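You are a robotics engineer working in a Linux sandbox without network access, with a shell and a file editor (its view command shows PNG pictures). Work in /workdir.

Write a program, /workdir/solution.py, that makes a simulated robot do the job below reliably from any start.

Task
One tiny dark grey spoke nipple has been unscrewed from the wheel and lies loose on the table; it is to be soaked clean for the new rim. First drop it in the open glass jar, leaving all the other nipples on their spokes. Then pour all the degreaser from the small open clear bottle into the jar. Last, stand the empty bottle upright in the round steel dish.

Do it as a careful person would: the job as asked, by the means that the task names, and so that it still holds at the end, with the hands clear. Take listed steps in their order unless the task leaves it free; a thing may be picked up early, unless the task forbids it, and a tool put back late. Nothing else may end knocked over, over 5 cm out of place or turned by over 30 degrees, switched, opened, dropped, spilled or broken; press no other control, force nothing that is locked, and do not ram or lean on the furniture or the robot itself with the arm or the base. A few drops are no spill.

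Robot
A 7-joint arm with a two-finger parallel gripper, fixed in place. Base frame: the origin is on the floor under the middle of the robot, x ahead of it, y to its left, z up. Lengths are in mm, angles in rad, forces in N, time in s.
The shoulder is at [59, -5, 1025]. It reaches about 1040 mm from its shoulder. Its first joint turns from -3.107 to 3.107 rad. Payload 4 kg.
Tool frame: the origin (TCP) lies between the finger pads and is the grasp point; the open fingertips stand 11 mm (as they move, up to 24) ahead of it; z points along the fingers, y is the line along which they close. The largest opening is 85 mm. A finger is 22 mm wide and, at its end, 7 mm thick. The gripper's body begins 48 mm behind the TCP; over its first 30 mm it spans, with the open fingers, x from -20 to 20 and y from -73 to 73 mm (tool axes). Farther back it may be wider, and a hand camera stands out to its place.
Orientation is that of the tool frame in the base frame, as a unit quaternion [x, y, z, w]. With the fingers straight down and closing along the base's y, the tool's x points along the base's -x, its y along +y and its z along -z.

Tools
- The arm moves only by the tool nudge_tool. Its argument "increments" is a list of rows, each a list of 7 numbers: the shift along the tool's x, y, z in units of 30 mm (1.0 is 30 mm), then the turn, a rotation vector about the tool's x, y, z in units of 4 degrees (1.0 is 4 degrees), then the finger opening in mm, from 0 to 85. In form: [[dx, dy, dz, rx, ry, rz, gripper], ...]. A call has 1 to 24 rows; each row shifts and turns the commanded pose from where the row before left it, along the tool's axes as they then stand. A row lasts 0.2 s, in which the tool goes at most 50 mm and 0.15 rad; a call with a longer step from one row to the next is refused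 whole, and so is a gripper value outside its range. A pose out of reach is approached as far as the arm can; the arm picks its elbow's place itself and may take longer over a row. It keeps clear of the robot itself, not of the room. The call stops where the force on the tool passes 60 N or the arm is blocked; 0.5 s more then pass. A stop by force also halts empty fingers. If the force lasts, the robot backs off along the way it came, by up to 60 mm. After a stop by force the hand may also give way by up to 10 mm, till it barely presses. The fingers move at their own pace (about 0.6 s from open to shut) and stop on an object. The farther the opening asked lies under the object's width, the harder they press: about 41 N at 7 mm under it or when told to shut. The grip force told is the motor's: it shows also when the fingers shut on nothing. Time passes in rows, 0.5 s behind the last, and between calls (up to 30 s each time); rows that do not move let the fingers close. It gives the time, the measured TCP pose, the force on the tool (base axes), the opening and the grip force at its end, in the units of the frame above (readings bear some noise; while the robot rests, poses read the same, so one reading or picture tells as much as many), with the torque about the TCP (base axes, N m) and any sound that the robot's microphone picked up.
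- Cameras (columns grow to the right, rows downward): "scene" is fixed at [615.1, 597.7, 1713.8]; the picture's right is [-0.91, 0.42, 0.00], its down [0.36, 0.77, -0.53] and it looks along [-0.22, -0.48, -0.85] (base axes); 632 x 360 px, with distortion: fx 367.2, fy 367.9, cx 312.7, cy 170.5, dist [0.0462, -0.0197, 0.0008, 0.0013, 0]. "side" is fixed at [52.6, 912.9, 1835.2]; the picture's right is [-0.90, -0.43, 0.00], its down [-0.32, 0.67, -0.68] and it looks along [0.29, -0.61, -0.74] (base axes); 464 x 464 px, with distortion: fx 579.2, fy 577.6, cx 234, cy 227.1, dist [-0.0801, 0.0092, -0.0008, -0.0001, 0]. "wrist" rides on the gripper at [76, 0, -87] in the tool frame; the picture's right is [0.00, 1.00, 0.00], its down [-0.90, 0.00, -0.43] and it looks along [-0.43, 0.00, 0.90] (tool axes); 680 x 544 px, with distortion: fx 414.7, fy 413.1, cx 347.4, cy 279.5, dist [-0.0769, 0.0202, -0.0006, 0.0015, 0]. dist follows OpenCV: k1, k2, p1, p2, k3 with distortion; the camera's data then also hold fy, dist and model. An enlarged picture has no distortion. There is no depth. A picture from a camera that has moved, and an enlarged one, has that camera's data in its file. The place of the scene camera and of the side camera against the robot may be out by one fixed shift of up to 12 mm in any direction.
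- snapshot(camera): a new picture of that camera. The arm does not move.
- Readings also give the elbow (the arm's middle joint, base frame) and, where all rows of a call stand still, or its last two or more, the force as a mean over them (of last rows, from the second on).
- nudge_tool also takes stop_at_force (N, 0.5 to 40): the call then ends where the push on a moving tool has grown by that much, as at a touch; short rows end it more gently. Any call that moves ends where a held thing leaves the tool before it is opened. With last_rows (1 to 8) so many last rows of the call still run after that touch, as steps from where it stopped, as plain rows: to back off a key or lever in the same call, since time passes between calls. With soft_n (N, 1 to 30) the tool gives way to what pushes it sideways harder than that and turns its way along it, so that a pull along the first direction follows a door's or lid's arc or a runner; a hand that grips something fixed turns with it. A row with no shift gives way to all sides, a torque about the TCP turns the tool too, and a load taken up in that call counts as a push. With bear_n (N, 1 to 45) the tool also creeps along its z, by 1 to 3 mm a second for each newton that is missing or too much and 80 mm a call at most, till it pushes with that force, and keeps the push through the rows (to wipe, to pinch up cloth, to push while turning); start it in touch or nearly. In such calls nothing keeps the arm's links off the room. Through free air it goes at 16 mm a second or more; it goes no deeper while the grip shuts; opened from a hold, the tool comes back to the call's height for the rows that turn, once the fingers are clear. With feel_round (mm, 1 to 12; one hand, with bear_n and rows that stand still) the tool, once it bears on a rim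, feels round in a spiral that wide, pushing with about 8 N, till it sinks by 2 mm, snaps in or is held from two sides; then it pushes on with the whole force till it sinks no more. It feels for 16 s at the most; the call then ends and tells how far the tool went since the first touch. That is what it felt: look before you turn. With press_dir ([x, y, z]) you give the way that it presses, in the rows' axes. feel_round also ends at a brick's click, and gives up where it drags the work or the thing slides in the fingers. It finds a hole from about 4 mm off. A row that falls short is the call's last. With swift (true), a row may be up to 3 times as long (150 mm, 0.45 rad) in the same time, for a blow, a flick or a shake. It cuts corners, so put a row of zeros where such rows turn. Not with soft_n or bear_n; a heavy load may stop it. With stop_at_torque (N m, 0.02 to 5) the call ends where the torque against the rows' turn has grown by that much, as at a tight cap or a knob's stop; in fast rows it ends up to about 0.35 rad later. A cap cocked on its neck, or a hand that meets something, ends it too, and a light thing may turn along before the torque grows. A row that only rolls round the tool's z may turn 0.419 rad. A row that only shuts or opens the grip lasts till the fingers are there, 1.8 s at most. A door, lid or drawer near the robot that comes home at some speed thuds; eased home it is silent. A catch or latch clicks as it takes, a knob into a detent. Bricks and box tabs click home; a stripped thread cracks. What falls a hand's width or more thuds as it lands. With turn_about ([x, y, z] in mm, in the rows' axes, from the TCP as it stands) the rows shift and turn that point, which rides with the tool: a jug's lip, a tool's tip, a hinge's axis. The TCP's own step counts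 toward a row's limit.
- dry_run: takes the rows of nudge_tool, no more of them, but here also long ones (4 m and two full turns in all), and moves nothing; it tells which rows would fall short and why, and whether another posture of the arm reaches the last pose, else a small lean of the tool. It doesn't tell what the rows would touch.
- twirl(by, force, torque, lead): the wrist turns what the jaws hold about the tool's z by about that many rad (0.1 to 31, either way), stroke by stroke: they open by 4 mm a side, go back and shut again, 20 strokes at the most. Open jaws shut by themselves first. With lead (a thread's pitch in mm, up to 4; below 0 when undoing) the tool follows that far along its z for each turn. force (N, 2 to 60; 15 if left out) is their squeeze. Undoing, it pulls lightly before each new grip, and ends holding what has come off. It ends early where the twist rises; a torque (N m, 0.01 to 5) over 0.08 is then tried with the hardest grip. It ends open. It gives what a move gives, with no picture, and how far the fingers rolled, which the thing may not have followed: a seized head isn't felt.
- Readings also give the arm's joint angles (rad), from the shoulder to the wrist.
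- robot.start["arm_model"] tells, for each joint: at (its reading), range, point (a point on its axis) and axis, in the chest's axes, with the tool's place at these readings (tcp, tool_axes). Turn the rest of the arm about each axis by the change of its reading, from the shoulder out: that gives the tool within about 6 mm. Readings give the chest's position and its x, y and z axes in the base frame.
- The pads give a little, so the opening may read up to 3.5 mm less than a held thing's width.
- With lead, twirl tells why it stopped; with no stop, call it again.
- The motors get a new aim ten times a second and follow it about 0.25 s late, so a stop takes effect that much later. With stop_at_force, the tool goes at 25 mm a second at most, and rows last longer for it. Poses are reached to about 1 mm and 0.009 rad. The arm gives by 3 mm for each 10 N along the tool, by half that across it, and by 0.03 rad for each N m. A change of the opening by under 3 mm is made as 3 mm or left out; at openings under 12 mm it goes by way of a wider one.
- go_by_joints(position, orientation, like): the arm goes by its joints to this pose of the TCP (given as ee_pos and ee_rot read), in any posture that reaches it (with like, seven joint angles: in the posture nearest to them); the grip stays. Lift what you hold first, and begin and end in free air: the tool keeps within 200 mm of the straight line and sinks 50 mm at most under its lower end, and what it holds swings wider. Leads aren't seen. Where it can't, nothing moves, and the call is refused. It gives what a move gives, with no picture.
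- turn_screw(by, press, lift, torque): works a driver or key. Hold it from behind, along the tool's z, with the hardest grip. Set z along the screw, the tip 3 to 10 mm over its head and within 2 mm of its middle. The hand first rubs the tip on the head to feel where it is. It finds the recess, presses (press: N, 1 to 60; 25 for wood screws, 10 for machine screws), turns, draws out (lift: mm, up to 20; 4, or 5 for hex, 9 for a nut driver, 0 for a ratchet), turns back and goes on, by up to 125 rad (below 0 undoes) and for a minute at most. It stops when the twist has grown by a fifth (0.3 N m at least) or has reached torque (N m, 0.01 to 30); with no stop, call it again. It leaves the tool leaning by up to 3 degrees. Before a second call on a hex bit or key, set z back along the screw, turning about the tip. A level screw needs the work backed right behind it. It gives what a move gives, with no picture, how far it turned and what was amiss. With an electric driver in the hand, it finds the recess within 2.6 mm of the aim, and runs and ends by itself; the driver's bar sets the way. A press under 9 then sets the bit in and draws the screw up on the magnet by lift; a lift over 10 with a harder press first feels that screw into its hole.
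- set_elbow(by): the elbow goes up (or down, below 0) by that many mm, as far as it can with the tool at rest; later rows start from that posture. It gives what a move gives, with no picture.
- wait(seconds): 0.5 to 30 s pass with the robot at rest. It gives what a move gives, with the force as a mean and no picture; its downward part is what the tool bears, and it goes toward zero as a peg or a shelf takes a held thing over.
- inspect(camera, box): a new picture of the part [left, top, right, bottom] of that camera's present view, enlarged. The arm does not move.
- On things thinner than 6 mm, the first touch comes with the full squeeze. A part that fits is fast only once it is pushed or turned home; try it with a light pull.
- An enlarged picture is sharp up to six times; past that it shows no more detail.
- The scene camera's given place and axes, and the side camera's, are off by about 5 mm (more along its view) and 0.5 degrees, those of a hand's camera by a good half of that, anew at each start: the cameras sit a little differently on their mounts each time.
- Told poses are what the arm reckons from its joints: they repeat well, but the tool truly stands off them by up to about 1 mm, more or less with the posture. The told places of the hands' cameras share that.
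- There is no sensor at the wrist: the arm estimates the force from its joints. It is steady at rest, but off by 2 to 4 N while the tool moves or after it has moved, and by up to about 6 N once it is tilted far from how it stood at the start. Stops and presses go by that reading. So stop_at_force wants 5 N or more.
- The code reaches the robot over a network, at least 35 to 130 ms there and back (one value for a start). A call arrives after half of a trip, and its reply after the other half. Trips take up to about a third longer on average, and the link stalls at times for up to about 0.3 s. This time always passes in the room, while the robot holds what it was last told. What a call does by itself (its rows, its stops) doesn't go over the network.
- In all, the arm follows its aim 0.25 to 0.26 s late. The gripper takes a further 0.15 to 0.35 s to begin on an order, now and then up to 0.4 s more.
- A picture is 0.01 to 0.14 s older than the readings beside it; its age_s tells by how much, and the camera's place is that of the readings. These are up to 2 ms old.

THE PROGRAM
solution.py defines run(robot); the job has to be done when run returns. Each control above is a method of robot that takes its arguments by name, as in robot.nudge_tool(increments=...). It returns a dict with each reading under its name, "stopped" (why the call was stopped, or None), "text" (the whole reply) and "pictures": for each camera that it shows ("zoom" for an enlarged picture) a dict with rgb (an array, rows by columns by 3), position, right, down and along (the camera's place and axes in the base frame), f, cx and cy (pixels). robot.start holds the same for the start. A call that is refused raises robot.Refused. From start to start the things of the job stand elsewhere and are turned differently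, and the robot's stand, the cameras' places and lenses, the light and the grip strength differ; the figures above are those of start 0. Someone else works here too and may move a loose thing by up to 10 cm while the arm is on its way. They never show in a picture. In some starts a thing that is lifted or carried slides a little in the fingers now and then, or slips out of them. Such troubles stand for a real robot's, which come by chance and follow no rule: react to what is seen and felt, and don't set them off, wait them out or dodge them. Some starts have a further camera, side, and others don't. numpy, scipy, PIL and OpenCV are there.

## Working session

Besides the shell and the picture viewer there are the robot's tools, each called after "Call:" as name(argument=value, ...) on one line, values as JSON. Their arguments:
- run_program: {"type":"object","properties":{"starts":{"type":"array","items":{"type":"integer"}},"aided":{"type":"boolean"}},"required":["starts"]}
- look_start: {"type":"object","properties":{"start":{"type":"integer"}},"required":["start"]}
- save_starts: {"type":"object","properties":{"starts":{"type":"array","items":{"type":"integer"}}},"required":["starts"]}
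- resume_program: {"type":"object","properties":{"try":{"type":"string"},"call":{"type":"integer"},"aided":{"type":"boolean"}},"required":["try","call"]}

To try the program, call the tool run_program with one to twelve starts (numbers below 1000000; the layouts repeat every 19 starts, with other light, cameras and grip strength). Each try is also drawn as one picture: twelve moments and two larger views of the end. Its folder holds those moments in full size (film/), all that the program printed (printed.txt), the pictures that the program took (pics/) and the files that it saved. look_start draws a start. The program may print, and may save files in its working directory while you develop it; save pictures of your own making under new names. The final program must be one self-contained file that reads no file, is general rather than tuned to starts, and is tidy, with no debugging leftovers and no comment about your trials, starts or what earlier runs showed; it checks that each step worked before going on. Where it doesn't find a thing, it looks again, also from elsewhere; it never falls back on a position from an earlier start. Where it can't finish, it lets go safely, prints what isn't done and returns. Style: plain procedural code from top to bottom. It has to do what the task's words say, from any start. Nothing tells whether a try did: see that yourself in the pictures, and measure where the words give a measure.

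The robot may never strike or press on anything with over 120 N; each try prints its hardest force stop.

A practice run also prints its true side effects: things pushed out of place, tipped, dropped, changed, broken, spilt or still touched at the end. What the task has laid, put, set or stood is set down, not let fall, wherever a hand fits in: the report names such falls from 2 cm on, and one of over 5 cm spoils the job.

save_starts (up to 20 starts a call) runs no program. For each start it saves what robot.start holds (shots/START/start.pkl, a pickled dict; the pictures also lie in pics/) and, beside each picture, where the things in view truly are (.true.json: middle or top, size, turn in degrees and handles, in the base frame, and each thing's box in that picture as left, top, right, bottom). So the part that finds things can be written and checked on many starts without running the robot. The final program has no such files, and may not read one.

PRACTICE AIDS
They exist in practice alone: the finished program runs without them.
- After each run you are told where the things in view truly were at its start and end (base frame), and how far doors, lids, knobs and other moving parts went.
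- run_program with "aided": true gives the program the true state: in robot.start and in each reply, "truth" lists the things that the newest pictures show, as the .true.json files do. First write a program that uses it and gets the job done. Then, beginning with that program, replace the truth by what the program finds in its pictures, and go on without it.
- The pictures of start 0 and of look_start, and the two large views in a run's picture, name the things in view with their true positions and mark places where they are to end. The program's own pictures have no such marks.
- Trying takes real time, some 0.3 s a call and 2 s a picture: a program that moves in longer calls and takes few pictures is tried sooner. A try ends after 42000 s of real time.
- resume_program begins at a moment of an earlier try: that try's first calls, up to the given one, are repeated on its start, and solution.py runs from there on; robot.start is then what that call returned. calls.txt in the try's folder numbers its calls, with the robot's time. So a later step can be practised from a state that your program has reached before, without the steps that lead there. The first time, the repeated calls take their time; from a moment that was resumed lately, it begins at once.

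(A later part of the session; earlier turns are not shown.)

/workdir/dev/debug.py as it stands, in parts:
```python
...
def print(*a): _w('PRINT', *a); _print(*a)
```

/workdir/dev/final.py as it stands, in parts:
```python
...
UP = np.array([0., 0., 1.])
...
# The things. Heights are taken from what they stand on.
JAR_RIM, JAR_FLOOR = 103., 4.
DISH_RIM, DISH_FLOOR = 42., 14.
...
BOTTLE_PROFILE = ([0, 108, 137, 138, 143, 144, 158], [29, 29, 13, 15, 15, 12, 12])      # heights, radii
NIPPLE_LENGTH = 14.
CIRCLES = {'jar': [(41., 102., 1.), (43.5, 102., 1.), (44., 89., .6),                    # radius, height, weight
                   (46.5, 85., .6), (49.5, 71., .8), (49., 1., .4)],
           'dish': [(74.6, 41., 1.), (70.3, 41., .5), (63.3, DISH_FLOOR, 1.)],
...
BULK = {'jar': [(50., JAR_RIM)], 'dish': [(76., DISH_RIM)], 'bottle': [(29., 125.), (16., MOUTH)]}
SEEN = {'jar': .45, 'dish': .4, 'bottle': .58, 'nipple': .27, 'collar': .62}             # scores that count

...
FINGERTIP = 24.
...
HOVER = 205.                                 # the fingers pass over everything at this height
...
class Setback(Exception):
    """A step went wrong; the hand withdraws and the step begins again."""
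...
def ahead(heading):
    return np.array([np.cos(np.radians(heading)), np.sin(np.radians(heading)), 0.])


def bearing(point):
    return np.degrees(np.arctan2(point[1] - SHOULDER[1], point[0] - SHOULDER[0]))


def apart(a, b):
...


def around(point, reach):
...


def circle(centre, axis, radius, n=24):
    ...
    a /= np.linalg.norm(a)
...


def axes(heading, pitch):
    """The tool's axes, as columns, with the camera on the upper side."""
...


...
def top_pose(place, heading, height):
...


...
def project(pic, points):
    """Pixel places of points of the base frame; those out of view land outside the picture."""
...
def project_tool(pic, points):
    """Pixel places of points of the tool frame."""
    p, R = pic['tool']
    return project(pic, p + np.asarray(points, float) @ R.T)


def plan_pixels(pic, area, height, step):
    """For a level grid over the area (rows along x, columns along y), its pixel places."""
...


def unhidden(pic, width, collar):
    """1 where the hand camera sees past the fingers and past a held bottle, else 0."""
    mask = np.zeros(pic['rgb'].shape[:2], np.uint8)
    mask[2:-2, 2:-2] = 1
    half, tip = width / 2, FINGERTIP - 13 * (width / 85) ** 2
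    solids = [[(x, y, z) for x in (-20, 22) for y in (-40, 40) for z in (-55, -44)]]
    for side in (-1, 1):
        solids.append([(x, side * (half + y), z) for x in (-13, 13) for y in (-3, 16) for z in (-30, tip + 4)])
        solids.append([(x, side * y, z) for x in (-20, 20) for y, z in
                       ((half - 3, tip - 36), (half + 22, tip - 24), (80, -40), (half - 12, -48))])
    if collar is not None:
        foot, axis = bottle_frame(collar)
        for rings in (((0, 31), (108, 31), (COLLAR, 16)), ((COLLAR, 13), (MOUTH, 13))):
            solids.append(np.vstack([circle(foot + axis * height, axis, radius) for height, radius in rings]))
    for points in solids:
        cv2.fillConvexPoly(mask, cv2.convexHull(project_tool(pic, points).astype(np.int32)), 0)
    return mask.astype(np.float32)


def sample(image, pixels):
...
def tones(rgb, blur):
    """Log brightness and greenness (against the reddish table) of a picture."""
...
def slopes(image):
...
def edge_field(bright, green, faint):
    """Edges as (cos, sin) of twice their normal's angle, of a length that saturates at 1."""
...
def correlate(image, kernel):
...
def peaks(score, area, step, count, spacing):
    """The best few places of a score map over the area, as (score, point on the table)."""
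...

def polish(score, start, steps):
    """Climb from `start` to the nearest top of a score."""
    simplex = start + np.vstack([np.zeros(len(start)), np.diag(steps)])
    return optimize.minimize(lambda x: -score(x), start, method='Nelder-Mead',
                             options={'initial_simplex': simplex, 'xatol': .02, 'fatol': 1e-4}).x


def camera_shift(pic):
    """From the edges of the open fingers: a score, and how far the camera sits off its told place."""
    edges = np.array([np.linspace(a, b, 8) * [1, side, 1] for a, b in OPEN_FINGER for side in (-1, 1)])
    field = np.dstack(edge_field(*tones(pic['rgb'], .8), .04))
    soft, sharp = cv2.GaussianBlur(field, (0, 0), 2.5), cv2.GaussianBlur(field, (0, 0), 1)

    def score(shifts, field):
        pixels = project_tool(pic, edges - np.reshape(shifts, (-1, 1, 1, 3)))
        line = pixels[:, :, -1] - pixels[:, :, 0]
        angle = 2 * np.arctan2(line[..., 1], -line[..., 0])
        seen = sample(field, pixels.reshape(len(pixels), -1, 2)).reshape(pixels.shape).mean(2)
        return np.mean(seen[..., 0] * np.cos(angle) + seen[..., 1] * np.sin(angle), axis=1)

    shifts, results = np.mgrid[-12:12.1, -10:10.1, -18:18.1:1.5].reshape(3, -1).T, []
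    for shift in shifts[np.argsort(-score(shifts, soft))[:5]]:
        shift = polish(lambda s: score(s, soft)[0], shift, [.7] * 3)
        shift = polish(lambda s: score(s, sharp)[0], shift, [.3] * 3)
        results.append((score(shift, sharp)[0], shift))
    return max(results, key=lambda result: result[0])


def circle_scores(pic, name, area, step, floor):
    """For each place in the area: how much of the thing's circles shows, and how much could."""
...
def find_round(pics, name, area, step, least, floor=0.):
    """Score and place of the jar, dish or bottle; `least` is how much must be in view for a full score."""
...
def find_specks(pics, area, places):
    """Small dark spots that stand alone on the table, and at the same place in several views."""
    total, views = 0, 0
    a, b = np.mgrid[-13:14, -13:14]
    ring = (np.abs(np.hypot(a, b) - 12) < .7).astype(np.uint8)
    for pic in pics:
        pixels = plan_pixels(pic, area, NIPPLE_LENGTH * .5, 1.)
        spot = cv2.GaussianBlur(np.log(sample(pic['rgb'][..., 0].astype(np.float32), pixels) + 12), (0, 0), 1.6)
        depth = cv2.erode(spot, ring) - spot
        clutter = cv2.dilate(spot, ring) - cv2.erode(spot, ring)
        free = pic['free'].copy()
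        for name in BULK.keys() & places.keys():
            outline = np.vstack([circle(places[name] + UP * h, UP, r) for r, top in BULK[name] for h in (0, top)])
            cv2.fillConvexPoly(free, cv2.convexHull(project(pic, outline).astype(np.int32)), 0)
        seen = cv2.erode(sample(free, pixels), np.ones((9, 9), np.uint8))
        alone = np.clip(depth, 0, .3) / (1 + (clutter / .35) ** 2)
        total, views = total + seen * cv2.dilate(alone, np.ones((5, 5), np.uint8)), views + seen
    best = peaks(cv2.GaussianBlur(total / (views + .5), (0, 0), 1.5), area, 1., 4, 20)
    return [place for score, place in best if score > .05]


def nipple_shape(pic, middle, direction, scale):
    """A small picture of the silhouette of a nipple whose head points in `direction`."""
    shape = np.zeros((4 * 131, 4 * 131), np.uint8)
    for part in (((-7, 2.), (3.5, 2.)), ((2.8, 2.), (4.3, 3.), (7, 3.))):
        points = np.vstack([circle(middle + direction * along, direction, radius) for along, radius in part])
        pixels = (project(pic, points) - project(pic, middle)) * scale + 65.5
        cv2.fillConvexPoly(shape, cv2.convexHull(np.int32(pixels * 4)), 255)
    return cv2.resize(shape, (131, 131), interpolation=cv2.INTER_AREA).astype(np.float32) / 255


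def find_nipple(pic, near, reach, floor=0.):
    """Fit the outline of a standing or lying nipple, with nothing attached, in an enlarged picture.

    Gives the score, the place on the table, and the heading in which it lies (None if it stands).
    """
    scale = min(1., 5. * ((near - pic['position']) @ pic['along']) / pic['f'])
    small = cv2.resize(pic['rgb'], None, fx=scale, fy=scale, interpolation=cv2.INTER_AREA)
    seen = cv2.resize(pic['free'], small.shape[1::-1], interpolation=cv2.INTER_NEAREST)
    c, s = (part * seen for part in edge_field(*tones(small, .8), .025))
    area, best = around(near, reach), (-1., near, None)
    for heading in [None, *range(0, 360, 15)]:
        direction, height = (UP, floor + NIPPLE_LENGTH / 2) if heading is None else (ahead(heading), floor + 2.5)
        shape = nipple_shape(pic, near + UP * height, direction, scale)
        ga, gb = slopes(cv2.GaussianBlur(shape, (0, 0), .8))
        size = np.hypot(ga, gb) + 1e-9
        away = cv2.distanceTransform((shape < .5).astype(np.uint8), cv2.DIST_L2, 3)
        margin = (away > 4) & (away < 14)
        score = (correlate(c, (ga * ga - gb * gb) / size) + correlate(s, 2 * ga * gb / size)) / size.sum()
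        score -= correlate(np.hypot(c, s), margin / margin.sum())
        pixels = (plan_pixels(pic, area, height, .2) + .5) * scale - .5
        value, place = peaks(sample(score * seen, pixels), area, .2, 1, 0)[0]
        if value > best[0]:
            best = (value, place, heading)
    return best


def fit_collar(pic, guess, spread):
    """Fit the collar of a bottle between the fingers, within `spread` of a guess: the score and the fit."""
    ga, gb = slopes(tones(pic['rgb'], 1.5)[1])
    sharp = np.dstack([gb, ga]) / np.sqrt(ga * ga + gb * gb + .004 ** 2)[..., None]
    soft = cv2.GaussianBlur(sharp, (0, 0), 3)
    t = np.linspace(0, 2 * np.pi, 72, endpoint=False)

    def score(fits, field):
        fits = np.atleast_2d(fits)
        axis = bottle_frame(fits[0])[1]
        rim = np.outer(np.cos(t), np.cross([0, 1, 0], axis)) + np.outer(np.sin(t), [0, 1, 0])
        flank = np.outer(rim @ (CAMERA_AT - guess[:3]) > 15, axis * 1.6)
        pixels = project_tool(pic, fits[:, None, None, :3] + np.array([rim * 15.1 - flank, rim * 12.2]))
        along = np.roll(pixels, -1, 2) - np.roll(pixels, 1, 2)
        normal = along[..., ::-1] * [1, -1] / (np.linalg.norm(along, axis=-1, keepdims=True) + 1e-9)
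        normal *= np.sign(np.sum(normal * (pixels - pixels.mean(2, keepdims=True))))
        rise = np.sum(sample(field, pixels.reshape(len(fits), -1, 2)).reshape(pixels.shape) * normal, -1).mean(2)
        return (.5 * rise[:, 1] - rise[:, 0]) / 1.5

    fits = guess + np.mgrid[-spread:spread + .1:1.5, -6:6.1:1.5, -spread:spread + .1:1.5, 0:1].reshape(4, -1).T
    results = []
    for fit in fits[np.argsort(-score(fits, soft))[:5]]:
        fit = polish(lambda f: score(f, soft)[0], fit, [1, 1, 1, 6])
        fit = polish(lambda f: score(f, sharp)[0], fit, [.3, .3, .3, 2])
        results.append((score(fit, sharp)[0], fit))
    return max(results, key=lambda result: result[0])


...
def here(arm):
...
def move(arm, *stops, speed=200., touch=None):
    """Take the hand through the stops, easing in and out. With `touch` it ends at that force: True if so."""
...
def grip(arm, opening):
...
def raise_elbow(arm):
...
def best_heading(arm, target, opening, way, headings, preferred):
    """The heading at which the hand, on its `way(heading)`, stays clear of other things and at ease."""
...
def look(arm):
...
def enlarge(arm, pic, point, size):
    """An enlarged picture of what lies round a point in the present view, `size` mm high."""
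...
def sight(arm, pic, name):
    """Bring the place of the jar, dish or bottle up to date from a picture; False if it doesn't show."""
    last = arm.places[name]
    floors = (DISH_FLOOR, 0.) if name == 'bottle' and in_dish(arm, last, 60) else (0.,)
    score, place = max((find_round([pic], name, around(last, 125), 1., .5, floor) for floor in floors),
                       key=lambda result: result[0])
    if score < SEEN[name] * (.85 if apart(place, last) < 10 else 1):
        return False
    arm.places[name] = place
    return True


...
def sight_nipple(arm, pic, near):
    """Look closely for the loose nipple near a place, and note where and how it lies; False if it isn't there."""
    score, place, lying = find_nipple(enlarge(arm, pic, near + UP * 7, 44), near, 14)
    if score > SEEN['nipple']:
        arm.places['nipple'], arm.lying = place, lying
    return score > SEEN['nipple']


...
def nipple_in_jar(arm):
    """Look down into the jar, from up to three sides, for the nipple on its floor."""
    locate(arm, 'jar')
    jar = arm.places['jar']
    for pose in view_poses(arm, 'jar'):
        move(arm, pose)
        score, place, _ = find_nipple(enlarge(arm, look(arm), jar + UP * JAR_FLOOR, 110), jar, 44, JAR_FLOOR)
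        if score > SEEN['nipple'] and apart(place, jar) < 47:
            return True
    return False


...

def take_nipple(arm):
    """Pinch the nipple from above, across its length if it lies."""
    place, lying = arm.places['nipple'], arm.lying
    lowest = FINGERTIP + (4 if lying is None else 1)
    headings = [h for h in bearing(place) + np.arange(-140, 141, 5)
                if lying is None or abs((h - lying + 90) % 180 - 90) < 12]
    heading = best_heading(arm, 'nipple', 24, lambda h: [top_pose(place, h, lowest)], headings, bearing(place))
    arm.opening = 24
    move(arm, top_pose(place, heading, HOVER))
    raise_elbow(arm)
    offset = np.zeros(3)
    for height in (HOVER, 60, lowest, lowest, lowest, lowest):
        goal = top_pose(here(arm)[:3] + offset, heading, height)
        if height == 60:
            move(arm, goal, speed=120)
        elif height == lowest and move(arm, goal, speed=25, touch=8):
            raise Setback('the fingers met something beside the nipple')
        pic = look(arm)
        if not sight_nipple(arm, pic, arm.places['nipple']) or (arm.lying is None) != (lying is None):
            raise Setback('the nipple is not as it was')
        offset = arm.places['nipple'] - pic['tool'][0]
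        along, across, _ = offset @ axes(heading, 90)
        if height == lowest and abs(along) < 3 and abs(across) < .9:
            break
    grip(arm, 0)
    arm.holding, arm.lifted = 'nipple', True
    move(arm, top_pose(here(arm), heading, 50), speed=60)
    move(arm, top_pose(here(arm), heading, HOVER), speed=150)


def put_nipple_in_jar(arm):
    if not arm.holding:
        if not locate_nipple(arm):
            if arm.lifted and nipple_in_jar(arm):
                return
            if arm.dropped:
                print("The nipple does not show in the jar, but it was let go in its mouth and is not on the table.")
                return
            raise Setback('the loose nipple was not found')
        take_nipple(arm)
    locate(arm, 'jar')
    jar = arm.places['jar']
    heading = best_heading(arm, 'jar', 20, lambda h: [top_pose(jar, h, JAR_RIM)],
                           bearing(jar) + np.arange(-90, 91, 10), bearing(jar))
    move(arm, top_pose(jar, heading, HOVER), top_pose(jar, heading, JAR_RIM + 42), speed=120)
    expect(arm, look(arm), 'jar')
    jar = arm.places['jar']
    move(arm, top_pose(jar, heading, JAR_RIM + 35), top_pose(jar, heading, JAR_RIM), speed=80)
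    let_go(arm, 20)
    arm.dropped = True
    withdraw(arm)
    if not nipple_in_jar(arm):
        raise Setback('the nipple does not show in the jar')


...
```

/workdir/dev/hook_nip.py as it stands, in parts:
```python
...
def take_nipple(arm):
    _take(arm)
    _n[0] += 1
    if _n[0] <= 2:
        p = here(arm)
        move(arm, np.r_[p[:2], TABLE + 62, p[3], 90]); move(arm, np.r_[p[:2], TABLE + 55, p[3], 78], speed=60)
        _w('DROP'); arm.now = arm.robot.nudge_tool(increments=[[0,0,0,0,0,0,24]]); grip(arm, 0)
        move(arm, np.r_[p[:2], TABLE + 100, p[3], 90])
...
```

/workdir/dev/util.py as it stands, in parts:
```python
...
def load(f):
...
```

View /tmp/a.png

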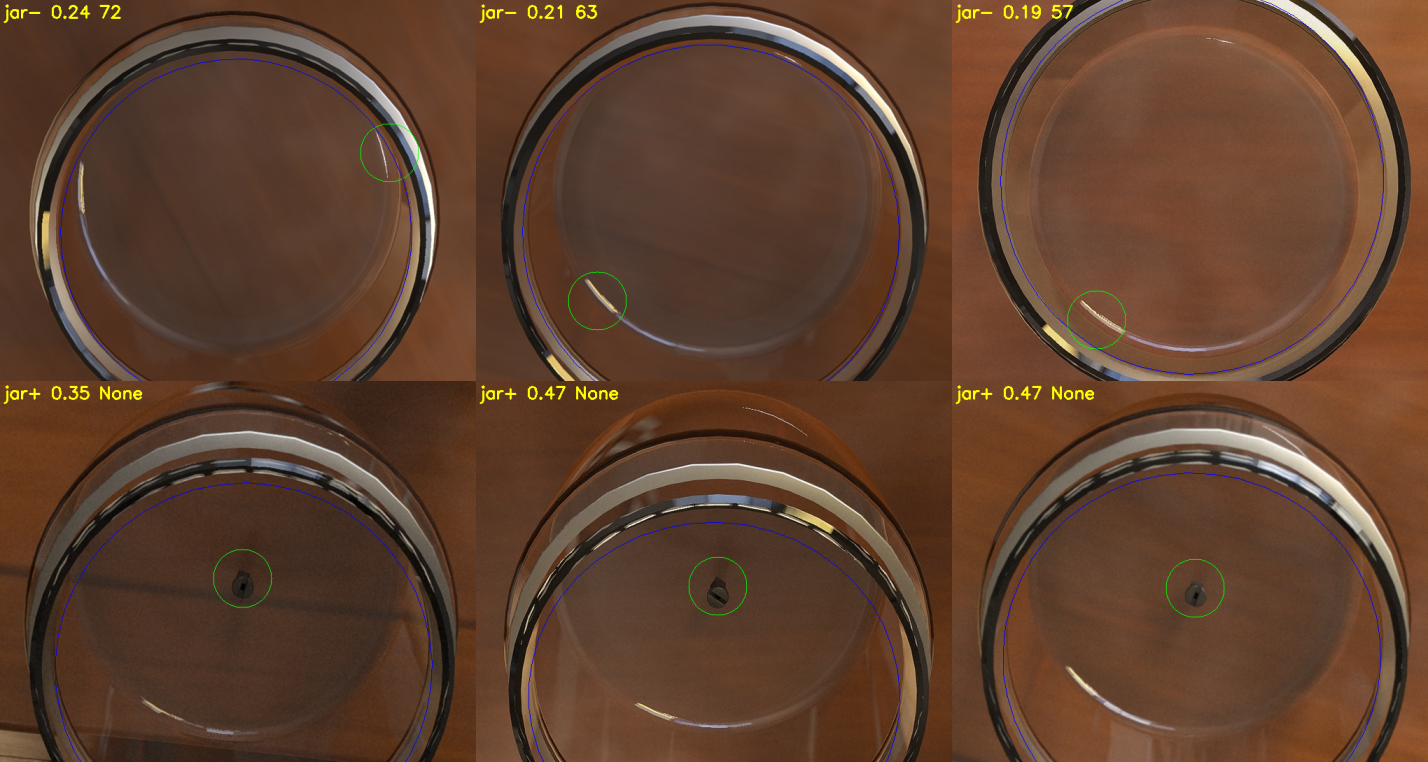

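```bash
cd /workdir && python3 - <<'EOF'
s = open('dev/final.py').read()
def rep(a, b, n=1):
    global s
    assert s.count(a) == n, (a, s.count(a))
    s = s.replace(a, b)
rep("for part in (((-7, 2.), (3.5, 2.)), ((2.8, 2.), (4.3, 3.), (7, 3.))):", "for part in NIPPLE_PARTS:")
rep("NIPPLE_LENGTH = 14.\n", "NIPPLE_LENGTH = 14.\nNIPPLE_PARTS = (((-7, 2.), (3.4, 1.9)), ((3.3, 1.9), (4.5, 2.95), (6.9, 2.95)))          # shaft, head: along, radius\n")
a = s.index("    c, s = (part * seen for part in edge_field(*tones(small, .8), .025))")
b = s.index("def fit_collar")
s = s[:a] + '''    c, s = (part * seen for part in edge_field(*tones(small, .8), .035))

    def fit(near, reach, heading):
        direction, height = (UP, NIPPLE_LENGTH / 2) if heading is None else (ahead(heading) + .07 * UP, 2.5)
        shape = nipple_shape(pic, near + UP * (floor + height), direction, scale)
        ga, gb = slopes(cv2.GaussianBlur(shape, (0, 0), .8))
        size = np.hypot(ga, gb) + 1e-9
        away = cv2.distanceTransform((shape < .5).astype(np.uint8), cv2.DIST_L2, 3)
        margin = (away > 4) & (away < 14)
        score = (correlate(c, (ga * ga - gb * gb) / size) + correlate(s, 2 * ga * gb / size)) / size.sum()
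        score -= correlate(np.hypot(c, s), margin / margin.sum())
        pixels = (plan_pixels(pic, around(near, reach), floor + height, .2) + .5) * scale - .5
        return *peaks(sample(score * seen, pixels), around(near, reach), .2, 1, 0)[0], heading

    _, place, rough = best_of(fit(near, reach, heading) for heading in [None, *range(0, 360, 12)])
    headings = [] if rough is None else [rough + flip + turn for flip in (0, 180) for turn in range(-9, 10, 3)]
    return best_of(fit(place, 3, heading) for heading in [None, *headings])


''' + s[b:]
rep('''def polish(score, start, steps):''', '''def best_of(results):
    return max(results, key=lambda result: result[0])


def polish(score, start, steps):''')
rep("    return max(results, key=lambda result: result[0])\n\n\ndef circle_scores", "    return best_of(results)\n\n\ndef circle_scores")
rep("    return max(results, key=lambda result: result[0])\n\n\ndef bottle_tint", "    return best_of(results)\n\n\ndef bottle_tint")
rep("""    score, place = max((find_round([pic], name, around(last, 125), 1., .5, floor) for floor in floors),
                       key=lambda result: result[0])
""", """    score, place = best_of(find_round([pic], name, around(last, 125), 1., .5, floor) for floor in floors)
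""")
rep("'nipple': .27,", "'nipple': .3,")
rep("""    if score > SEEN['nipple']:
        arm.places['nipple'], arm.lying = place, lying
    return score > SEEN['nipple']
""", """    known = 'nipple' in arm.places and apart(place, arm.places['nipple']) < 3
    if score < SEEN['nipple'] * (.7 if known else 1):
        return False
    arm.places['nipple'], arm.lying = place, lying
    return True
""")
rep("""        score, place, _ = find_nipple(enlarge(arm, look(arm), jar + UP * JAR_FLOOR, 110), jar, 44, JAR_FLOOR)
""", """        pic = enlarge(arm, look(arm), jar + UP * JAR_FLOOR, 110)
        pic['free'] *= silhouette(pic, [circle(jar + UP * JAR_RIM, UP, JAR_MOUTH - 2.5, 48)])
        score, place, _ = find_nipple(pic, jar, 44, JAR_FLOOR)
""")
rep("JAR_RIM, JAR_FLOOR = 103., 4.", "JAR_RIM, JAR_FLOOR, JAR_MOUTH = 103., 4., 41.")
rep('''def unhidden(pic, width, collar):
    """1 where the hand camera sees past the fingers and past a held bottle, else 0."""
    mask = np.zeros(pic['rgb'].shape[:2], np.uint8)
    mask[2:-2, 2:-2] = 1
''', '''def silhouette(pic, solids):
    """1 where one of the convex solids, each given by points of the base frame, covers the picture, else 0."""
    mask = np.zeros(pic['rgb'].shape[:2], np.float32)
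    for points in solids:
        cv2.fillConvexPoly(mask, cv2.convexHull(project(pic, points).astype(np.int32)), 1.)
    return mask


def unhidden(pic, width, collar):
    """1 where the hand camera sees past the fingers and past a held bottle, else 0."""
''')
rep("""    for points in solids:
        cv2.fillConvexPoly(mask, cv2.convexHull(project_tool(pic, points).astype(np.int32)), 0)
    return mask.astype(np.float32)
""", """    p, R = pic['tool']
    return np.pad(1 - silhouette(pic, [p + np.array(points) @ R.T for points in solids])[2:-2, 2:-2], 2)
""")
rep("""        free = pic['free'].copy()
        for name in BULK.keys() & places.keys():
            outline = np.vstack([circle(places[name] + UP * h, UP, r) for r, top in BULK[name] for h in (0, top)])
            cv2.fillConvexPoly(free, cv2.convexHull(project(pic, outline).astype(np.int32)), 0)
        seen = cv2.erode(sample(free, pixels), np.ones((9, 9), np.uint8))
""", """        seen = cv2.erode(sample(pic['free'] * (1 - silhouette(pic, things)), pixels), np.ones((9, 9), np.uint8))
""")
rep("""    ring = (np.abs(np.hypot(a, b) - 12) < .7).astype(np.uint8)
""", """    ring = (np.abs(np.hypot(a, b) - 12) < .7).astype(np.uint8)
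    things = [np.vstack([circle(places[name] + UP * h, UP, r) for r, top in BULK[name] for h in (0, top)])
              for name in BULK.keys() & places.keys()]
""")
open('dev/final.py','w').write(s)
EOF
cat > /tmp/t11.py <<'EOF'
import sys,pickle; sys.path.insert(0,'/workdir/dev')
import final as F, d2, numpy as np
D=pickle.load(open('/tmp/nip.pkl','rb'))
for k in ('stand','lie','lie_low'):
    d=[d for d in D if d['kind']==k][0]; p=d2.pic(d['run'],d['n']); print(k,F.find_nipple(p,d['near'],14),(p['free']!=d['pic']['free']).sum(),p['free'].dtype)
EOF
python3 /tmp/t11.py; grep -n "13[3-9]\.\|14[01]\." runs/014_start38/calls.txt | head -12
cat > dev/exp1.py <<'EOF'

def run(robot):
    now = robot.nudge_tool(increments=[[0,0,0,0,0,0,24]])
    arm = SimpleNamespace(robot=robot, now=now, heading=60., opening=24, holding=None, collar=None, shift=np.zeros(3), places={})
    p = here(arm); print('at', p)
    def pic(): enlarge(arm, look(arm), np.r_[p[:2], 753], 44)
    move(arm, np.r_[p[:2], 778, p[3], 90])
    grip(arm, 14); print(arm.now['ee_pos'], arm.now['width'], arm.now['ft_force']); pic()
    r = move(arm, np.r_[p[:2], 766, p[3], 90], speed=8, touch=6); print('touch', r, arm.now['ee_pos'], arm.now['ft_force'], arm.now['text'][:300]); pic()
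    grip(arm, 0); print('shut', arm.now['ee_pos'], arm.now['width'], arm.now['ft_force']); pic()
    move(arm, np.r_[here(arm)[:2], 800, p[3], 90], speed=40); print('up', arm.now['width']); pic()
EOF
cat dev/final.py dev/debug.py dev/exp1.py > solution.py
```

```text
stand (0.6649357080459595, array([555.4, 173.6, 750. ]), None) 0 float32
lie (0.5529913902282715, array([635.4, 257.7, 750. ]), 72) 0 float32
lie_low (0.3665980100631714, array([635.8, 257.9, 750. ]), 72) 0 float32
97:97 134.8 s nudge_tool
98:98 134.9 s snapshot
99:99 135.0 s inspect
100:100 136.7 s nudge_tool
101:101 138.1 s nudge_tool
102:102 139.4 s nudge_tool
103:103 141.4 s nudge_tool
```

Call:
resume_program(try="014_start38", call=99)

```text
start 38: the program ran to its end; ended at 145 s after 14 calls; force stops 0; side effects: nipple is still touched; picture: runs/015_start38/film.png
truly, at the start (base frame, mm): glass jar middle [580.0, 149.0, 801.0], turned 30.0 degrees; bottle of degreaser middle [516.0, -186.0, 829.0], turned -73.0 degrees; nipple dish top [519.0, 421.0, 764.0], turned 142.0 degrees
truly, at the end (base frame, mm): spoke nipple middle [638.0, 256.0, 778.0], turned 157.0 degrees; glass jar middle [580.0, 149.0, 801.0], turned 30.0 degrees; bottle of degreaser middle [516.0, -186.0, 829.0], turned -73.0 degrees; nipple dish top [519.0, 421.0, 764.0], turned 142.0 degrees; steel parts dish middle [519.0, 421.0, 771.0], turned 142.0 degrees; spoke 5 anticlockwise of the valve hole middle [824.0, 342.0, 842.0], turned to 0.0 degrees (shut 0.0, open 25.0); spoke 3 anticlockwise of the valve hole middle [821.0, 358.0, 842.0], turned to -0.0 degrees (shut 0.0, open 25.0); spoke 4 anticlockwise of the valve hole middle [828.0, 367.0, 867.0], turned to -0.0 degrees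 (shut 0.0, open 25.0); spoke 7 anticlockwise of the valve hole middle [864.0, 292.0, 842.0], turned to 0.0 degrees (shut 0.0, open 25.0); spoke 6 anticlockwise of the valve hole middle [855.0, 309.0, 867.0], turned to -0.0 degrees (shut 0.0, open 25.0); spoke 2 anticlockwise of the valve hole middle [827.0, 383.0, 862.0], turned to -0.0 degrees (shut 0.0, open 25.0); spoke 8 anticlockwise of the valve hole middle [868.0, 299.0, 868.0], turned to 0.0 degrees (shut 0.0, open 25.0); spoke 9 anticlockwise of the valve hole middle [878.0, 284.0, 836.0], turned to 0.0 degrees (shut 0.0, open 25.0); spoke 1 anticlockwise of the valve hole middle [833.0, 419.0, 825.0], turned to -0.0 degrees (shut 0.0, open 25.0); spoke 27 anticlockwise of the valve hole middle [843.0, 432.0, 822.0], turned to -0.0 degrees (shut 0.0, open 25.0); spoke 28 anticlockwise of the valve hole middle [853.0, 439.0, 846.0], turned to -0.0 degrees (shut 0.0, open 25.0)
truly, parts that move: spoke 6 anticlockwise of the valve hole turns from 0 (shut) to 25 (open) degrees: -0 at the start, -0 to -0 on the way, -0 at the end; spoke 8 anticlockwise of the valve hole turns from 0 (shut) to 25 (open) degrees: 0 at the start, 0 to 0 on the way, 0 at the end; spoke 5 anticlockwise of the valve hole turns from 0 (shut) to 25 (open) degrees: 0 at the start, 0 to 0 on the way, 0 at the end; spoke 7 anticlockwise of the valve hole turns from 0 (shut) to 25 (open) degrees: 0 at the start, 0 to 0 on the way, 0 at the end; spoke 4 anticlockwise of the valve hole turns from 0 (shut) to 25 (open) degrees: -0 at the start, -0 to -0 on the way, -0 at the end; spoke 3 anticlockwise of the valve hole turns from 0 (shut) to 25 (open) degrees: -0 at the start, -0 to -0 on the way, -0 at the end; spoke 9 anticlockwise of the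 valve hole turns from 0 (shut) to 25 (open) degrees: 0 at the start, 0 to 0 on the way, 0 at the end; spoke 2 anticlockwise of the valve hole turns from 0 (shut) to 25 (open) degrees: -0 at the start, -0 to -0 on the way, -0 at the end
at [636.         257.2        775.6         64.42374526  90.03587436]
[636.2, 257.1, 778.2] 14.1 [-0.3, 0.0, -0.2]
touch True [636.3, 257.2, 773.4] [0.9, 0.1, 0.6] time_s: 140.9
ee_pos: [636.3, 257.2, 773.4]
ee_rot: [0.846, 0.533, -0.001, -0.001]
ft_force: [0.9, 0.1, 0.6]
moment: [-0.05, 0.13, 0.14]
width: 14.1
gripper_force: 0.1
joint angles: [0.365, 1.035, -0.12, 1.068, 0.119, 1.045, 0.639]
elbow: [399.9, 123.8, 1240.0]
joints allow a turn about the tool's z
shut [636.4, 257.2, 773.5] 5.7 [1.3, 0.2, 0.2]
up 5.7
```

```bash
cd /workdir && python3 - <<'EOF'
s = open('dev/final.py').read()
a = s.index("def take_nipple(arm):")
b = s.index("def put_nipple_in_jar(arm):")
s = s[:a] + '''def take_nipple(arm):
    """Pinch the nipple from above; a lying one across its length, with the fingertips down on the table."""
    place, lying, low = arm.places['nipple'], arm.lying, FINGERTIP + 4
    headings = [h for h in bearing(place) + np.arange(-140, 141, 5)
                if lying is None or abs((h - lying + 90) % 180 - 90) < 8]
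    heading = best_heading(arm, 'nipple', 24, lambda h: [top_pose(place, h, low)], headings, bearing(place))
    arm.opening = 24
    move(arm, top_pose(place, heading, HOVER))
    raise_elbow(arm)
    offset = np.zeros(3)
    for height in (HOVER, 60, low, low, low, low):
        goal = top_pose(here(arm)[:3] + offset, heading, height)
        if height == 60:
            move(arm, goal, speed=120)
        elif height == low and move(arm, goal, speed=25, touch=8):
            raise Setback('the fingers met something beside the nipple')
        pic = look(arm)
        if not sight_nipple(arm, pic, arm.places['nipple']) or (arm.lying is None) != (lying is None):
            raise Setback('the nipple is not as it was')
        offset = arm.places['nipple'] - pic['tool'][0]
        along, across, _ = offset @ axes(heading, 90)
        if height == low and abs(along) < 3 and abs(across) < .9:
            break
    if lying is not None:
        move(arm, top_pose(here(arm), heading, FINGERTIP - 8), speed=8, touch=7)
    grip(arm, 0)
    arm.holding, arm.lifted = 'nipple', True
    move(arm, top_pose(here(arm), heading, 50), speed=60)
    move(arm, top_pose(here(arm), heading, HOVER), speed=150)


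''' + s[b:]
open('dev/final.py','w').write(s)
h=open('dev/hook_nip.py').read()
h=h.replace("TABLE + 55, p[3], 78]","TABLE + 55, p[3], 70]")
open('dev/hook_nip.py','w').write(h)
EOF
cat dev/final.py dev/debug.py dev/hook_nip.py > solution.py; python3 -c "import solution"
cat > dev/brief.sh <<'EOF'
#!/bin/bash
grep -v "round\|look" /workdir/runs/$1/dbg.txt | sed 's/ q \[.*\] w/ w/' | awk '/^ pic/{p=$2; next} /find_nipple/{printf " #%s %s %s", p, $2, ""; nl=1; next} {if (nl) print ""; nl=0} /^mv/{if ($0 ~ /SETBACK|True/) print; next} /fit_collar|best_heading|camera_shift|find_specks/{next} {print}' | cut -c1-400 | grep -v '^$'
EOF
chmod +x dev/brief.sh
```

```text
(no output)
```

Call:
run_program(starts=[38,50,43,59])

```text
start 38: the program ran to its end; ended at 170 s after 124 calls; force stops 0; side effects: none; picture: runs/016_start38/film.png
truly, at the start (base frame, mm): glass jar middle [580.0, 149.0, 801.0], turned 30.0 degrees; bottle of degreaser middle [516.0, -186.0, 829.0], turned -73.0 degrees; nipple dish top [519.0, 421.0, 764.0], turned 142.0 degrees
truly, at the end (base frame, mm): spoke nipple middle [575.0, 147.0, 757.0], turned 116.0 degrees; glass jar middle [580.0, 149.0, 801.0], turned 30.0 degrees; bottle of degreaser middle [516.0, -186.0, 829.0], turned -73.0 degrees; nipple dish top [519.0, 421.0, 764.0], turned 142.0 degrees; steel parts dish middle [519.0, 421.0, 771.0], turned 142.0 degrees; spoke 6 anticlockwise of the valve hole middle [855.0, 309.0, 867.0], turned to -0.0 degrees (shut 0.0, open 25.0); spoke 5 anticlockwise of the valve hole middle [824.0, 342.0, 842.0], turned to 0.0 degrees (shut 0.0, open 25.0); spoke 8 anticlockwise of the valve hole middle [868.0, 299.0, 868.0], turned to 0.0 degrees (shut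 0.0, open 25.0); spoke 3 anticlockwise of the valve hole middle [821.0, 358.0, 842.0], turned to -0.0 degrees (shut 0.0, open 25.0); spoke 7 anticlockwise of the valve hole middle [864.0, 292.0, 842.0], turned to 0.0 degrees (shut 0.0, open 25.0); spoke 4 anticlockwise of the valve hole middle [828.0, 367.0, 867.0], turned to -0.0 degrees (shut 0.0, open 25.0); spoke 9 anticlockwise of the valve hole middle [878.0, 284.0, 836.0], turned to 0.0 degrees (shut 0.0, open 25.0); spoke 2 anticlockwise of the valve hole middle [827.0, 383.0, 862.0], turned to -0.0 degrees (shut 0.0, open 25.0); spoke 10 anticlockwise of the valve hole middle [928.0, 283.0, 850.0], turned to 0.0 degrees (shut 0.0, open 25.0); spoke 1 anticlockwise of the valve hole middle [833.0, 419.0, 825.0], turned to -0.0 degrees (shut 0.0, open 25.0); spoke 12 anticlockwise of the valve hole middle [944.0, 286.0, 848.0], turned to 0.0 degrees (shut 0.0, open 25.0)
truly, parts that move: spoke 6 anticlockwise of the valve hole turns from 0 (shut) to 25 (open) degrees: -0 at the start, -0 to -0 on the way, -0 at the end; spoke 8 anticlockwise of the valve hole turns from 0 (shut) to 25 (open) degrees: 0 at the start, 0 to 0 on the way, 0 at the end; spoke 5 anticlockwise of the valve hole turns from 0 (shut) to 25 (open) degrees: 0 at the start, 0 to 0 on the way, 0 at the end; spoke 7 anticlockwise of the valve hole turns from 0 (shut) to 25 (open) degrees: 0 at the start, 0 to 0 on the way, 0 at the end; spoke 4 anticlockwise of the valve hole turns from 0 (shut) to 25 (open) degrees: -0 at the start, -0 to -0 on the way, -0 at the end; spoke 3 anticlockwise of the valve hole turns from 0 (shut) to 25 (open) degrees: -0 at the start, -0 to -0 on the way, -0 at the end; spoke 9 anticlockwise of the valve hole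 turns from 0 (shut) to 25 (open) degrees: 0 at the start, 0 to 0 on the way, 0 at the end; spoke 2 anticlockwise of the valve hole turns from 0 (shut) to 25 (open) degrees: -0 at the start, -0 to -0 on the way, -0 at the end
put nipple in jar: the nipple is not in the fingers
put nipple in jar: the nipple is not in the fingers
Done: the nipple soaks in the jar and the empty bottle stands in the dish.

start 50: the program ran to its end; ended at 271 s after 202 calls; force stops 0; side effects: none; picture: runs/016_start50/film.png
truly, at the start (base frame, mm): glass jar middle [506.0, 51.0, 801.0], turned -6.0 degrees; bottle of degreaser middle [611.0, 2.0, 829.0], turned 180.0 degrees; nipple dish top [584.0, 447.0, 764.0], turned -90.0 degrees
truly, at the end (base frame, mm): spoke nipple middle [476.0, 45.0, 757.0], turned 102.0 degrees; glass jar middle [506.0, 51.0, 801.0], turned -6.0 degrees; bottle of degreaser middle [611.0, 2.0, 829.0], turned 179.0 degrees; nipple dish top [584.0, 447.0, 764.0], turned -90.0 degrees
truly, parts that move: spoke 4 anticlockwise of the valve hole turns from 0 (shut) to 25 (open) degrees: -0 at the start, -0 to -0 on the way, -0 at the end; spoke 2 anticlockwise of the valve hole turns from 0 (shut) to 25 (open) degrees: -0 at the start, -0 to -0 on the way, -0 at the end; spoke 3 anticlockwise of the valve hole turns from 0 (shut) to 25 (open) degrees: -0 at the start, -0 to -0 on the way, -0 at the end; spoke 5 anticlockwise of the valve hole turns from 0 (shut) to 25 (open) degrees: 0 at the start, 0 to 0 on the way, 0 at the end; spoke 6 anticlockwise of the valve hole turns from 0 (shut) to 25 (open) degrees: -0 at the start, -0 to -0 on the way, -0 at the end; spoke 8 anticlockwise of the valve hole turns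 from 0 (shut) to 25 (open) degrees: 0 at the start, 0 to 0 on the way, 0 at the end; spoke 1 anticlockwise of the valve hole turns from 0 (shut) to 25 (open) degrees: -0 at the start, -0 to -0 on the way, -0 at the end; spoke 27 anticlockwise of the valve hole turns from 0 (shut) to 25 (open) degrees: -0 at the start, -0 to -0 on the way, -0 at the end
put nipple in jar: the nipple is not in the fingers
put nipple in jar: the nipple is not in the fingers
put nipple in jar: the nipple is not as it was
put nipple in jar: the nipple is not as it was
put nipple in jar: the nipple is not as it was
put nipple in jar: the nipple is not as it was
Done: the nipple soaks in the jar and the empty bottle stands in the dish.

start 43: the program ran to its end; ended at 153 s after 106 calls; force stops 0; side effects: none; picture: runs/016_start43/film.png
truly, at the start (base frame, mm): spoke nipple middle [397.0, 133.0, 757.0], turned -128.0 degrees; glass jar middle [508.0, 105.0, 801.0], turned -59.0 degrees; bottle of degreaser middle [632.0, -160.0, 829.0], turned -29.0 degrees; nipple dish top [480.0, 424.0, 764.0], turned -8.0 degrees
truly, at the end (base frame, mm): spoke nipple middle [398.0, 152.0, 753.0], turned 171.0 degrees; glass jar middle [508.0, 105.0, 801.0], turned -59.0 degrees; bottle of degreaser middle [632.0, -160.0, 829.0], turned -29.0 degrees; nipple dish top [480.0, 424.0, 764.0], turned -8.0 degrees; steel parts dish middle [480.0, 424.0, 771.0], turned -8.0 degrees; spoke 5 anticlockwise of the valve hole middle [774.0, 342.0, 842.0], turned to 0.0 degrees (shut 0.0, open 25.0); spoke 3 anticlockwise of the valve hole middle [771.0, 358.0, 842.0], turned to -0.0 degrees (shut 0.0, open 25.0); spoke 6 anticlockwise of the valve hole middle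 [805.0, 309.0, 867.0], turned to -0.0 degrees (shut 0.0, open 25.0); spoke 4 anticlockwise of the valve hole middle [778.0, 367.0, 867.0], turned to -0.0 degrees (shut 0.0, open 25.0); spoke 8 anticlockwise of the valve hole middle [818.0, 299.0, 868.0], turned to 0.0 degrees (shut 0.0, open 25.0); spoke 2 anticlockwise of the valve hole middle [777.0, 383.0, 862.0], turned to -0.0 degrees (shut 0.0, open 25.0); spoke 7 anticlockwise of the valve hole middle [814.0, 292.0, 842.0], turned to 0.0 degrees (shut 0.0, open 25.0); spoke 9 anticlockwise of the valve hole middle [828.0, 284.0, 836.0], turned to 0.0 degrees (shut 0.0, open 25.0)
truly, parts that move: kitchen scale tare button slides from 0 (shut) to 2 (open) mm: -0 at the start, -0 to -0 on the way, -0 at the end; spoke 6 anticlockwise of the valve hole turns from 0 (shut) to 25 (open) degrees: -0 at the start, -0 to -0 on the way, -0 at the end; spoke 8 anticlockwise of the valve hole turns from 0 (shut) to 25 (open) degrees: 0 at the start, 0 to 0 on the way, 0 at the end; spoke 7 anticlockwise of the valve hole turns from 0 (shut) to 25 (open) degrees: 0 at the start, 0 to 0 on the way, 0 at the end; spoke 5 anticlockwise of the valve hole turns from 0 (shut) to 25 (open) degrees: 0 at the start, 0 to 0 on the way, 0 at the end; spoke 4 anticlockwise of the valve hole turns from 0 (shut) to 25 (open) degrees: -0 at the start, -0 to -0 on the way, -0 at the end; spoke 9 anticlockwise of the valve hole turns from 0 (shut) to 25 (open) degrees: 0 at the start, 0 to 0 on the way, 0 at the end; spoke 3 anticlockwise of the valve hole turns from 0 (shut) to 25 (open) degrees: -0 at the start, -0 to -0 on the way, -0 at the end
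put nipple in jar: the nipple is not in the fingers
put nipple in jar: there is no room for the hand at the nipple
put nipple in jar: there is no room for the hand at the nipple
put nipple in jar: there is no room for the hand at the nipple
put nipple in jar: there is no room for the hand at the nipple
put nipple in jar: there is no room for the hand at the nipple
put nipple in jar: there is no room for the hand at the nipple
Not done: drop the loose nipple in the jar; pour the degreaser into the jar; stand the bottle in the dish

start 59: the program ran to its end; ended at 219 s after 169 calls; force stops 0; side effects: none; picture: runs/016_start59/film.png
truly, at the start (base frame, mm): spoke nipple middle [458.0, 374.0, 757.0], turned 120.0 degrees; glass jar middle [527.0, 162.0, 801.0], turned -156.0 degrees; bottle of degreaser middle [468.0, -217.0, 829.0], turned 133.0 degrees; nipple dish top [521.0, 518.0, 764.0], turned 154.0 degrees
truly, at the end (base frame, mm): spoke nipple middle [462.0, 380.0, 753.0], turned 123.0 degrees; glass jar middle [527.0, 162.0, 801.0], turned -156.0 degrees; bottle of degreaser middle [468.0, -217.0, 829.0], turned 133.0 degrees; nipple dish top [521.0, 518.0, 764.0], turned 154.0 degrees; steel parts dish middle [521.0, 518.0, 771.0], turned 154.0 degrees; spoke 4 anticlockwise of the valve hole middle [828.0, 367.0, 867.0], turned to -0.0 degrees (shut 0.0, open 25.0); spoke 2 anticlockwise of the valve hole middle [827.0, 383.0, 862.0], turned to -0.0 degrees (shut 0.0, open 25.0); spoke 3 anticlockwise of the valve hole middle [821.0, 358.0, 842.0], turned to -0.0 degrees (shut 0.0, open 25.0); spoke 5 anticlockwise of the valve hole middle [824.0, 342.0, 842.0], turned to 0.0 degrees (shut 0.0, open 25.0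); spoke 1 anticlockwise of the valve hole middle [833.0, 419.0, 825.0], turned to -0.0 degrees (shut 0.0, open 25.0); spoke 27 anticlockwise of the valve hole middle [843.0, 432.0, 822.0], turned to -0.0 degrees (shut 0.0, open 25.0); spoke 6 anticlockwise of the valve hole middle [855.0, 309.0, 867.0], turned to -0.0 degrees (shut 0.0, open 25.0); spoke 28 anticlockwise of the valve hole middle [853.0, 439.0, 846.0], turned to -0.0 degrees (shut 0.0, open 25.0); spoke 8 anticlockwise of the valve hole middle [868.0, 299.0, 868.0], turned to 0.0 degrees (shut 0.0, open 25.0); spoke 26 anticlockwise of the valve hole middle [864.0, 448.0, 838.0], turned to -0.0 degrees (shut 0.0, open 25.0); spoke 7 anticlockwise of the valve hole middle [864.0, 292.0, 842.0], turned to 0.0 degrees (shut 0.0, open 25.0)
truly, parts that move: spoke 4 anticlockwise of the valve hole turns from 0 (shut) to 25 (open) degrees: -0 at the start, -0 to -0 on the way, -0 at the end; spoke 2 anticlockwise of the valve hole turns from 0 (shut) to 25 (open) degrees: -0 at the start, -0 to -0 on the way, -0 at the end; spoke 3 anticlockwise of the valve hole turns from 0 (shut) to 25 (open) degrees: -0 at the start, -0 to -0 on the way, -0 at the end; spoke 5 anticlockwise of the valve hole turns from 0 (shut) to 25 (open) degrees: 0 at the start, 0 to 0 on the way, 0 at the end; spoke 6 anticlockwise of the valve hole turns from 0 (shut) to 25 (open) degrees: -0 at the start, -0 to -0 on the way, -0 at the end; spoke 8 anticlockwise of the valve hole turns from 0 (shut) to 25 (open) degrees: 0 at the start, 0 to 0 on the way, 0 at the end; spoke 1 anticlockwise of the valve hole turns from 0 (shut) to 25 (open) degrees: -0 at the start, -0 to -0 on the way, -0 at the end; spoke 7 anticlockwise of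 the valve hole turns from 0 (shut) to 25 (open) degrees: 0 at the start, 0 to 0 on the way, 0 at the end
put nipple in jar: the nipple is not in the fingers
put nipple in jar: the nipple is not in the fingers
put nipple in jar: the nipple is not as it was
put nipple in jar: the nipple is not as it was
put nipple in jar: the nipple is not as it was
put nipple in jar: the nipple is not as it was
put nipple in jar: the nipple is not as it was
Not done: drop the loose nipple in the jar; pour the degreaser into the jar; stand the bottle in the dish
```

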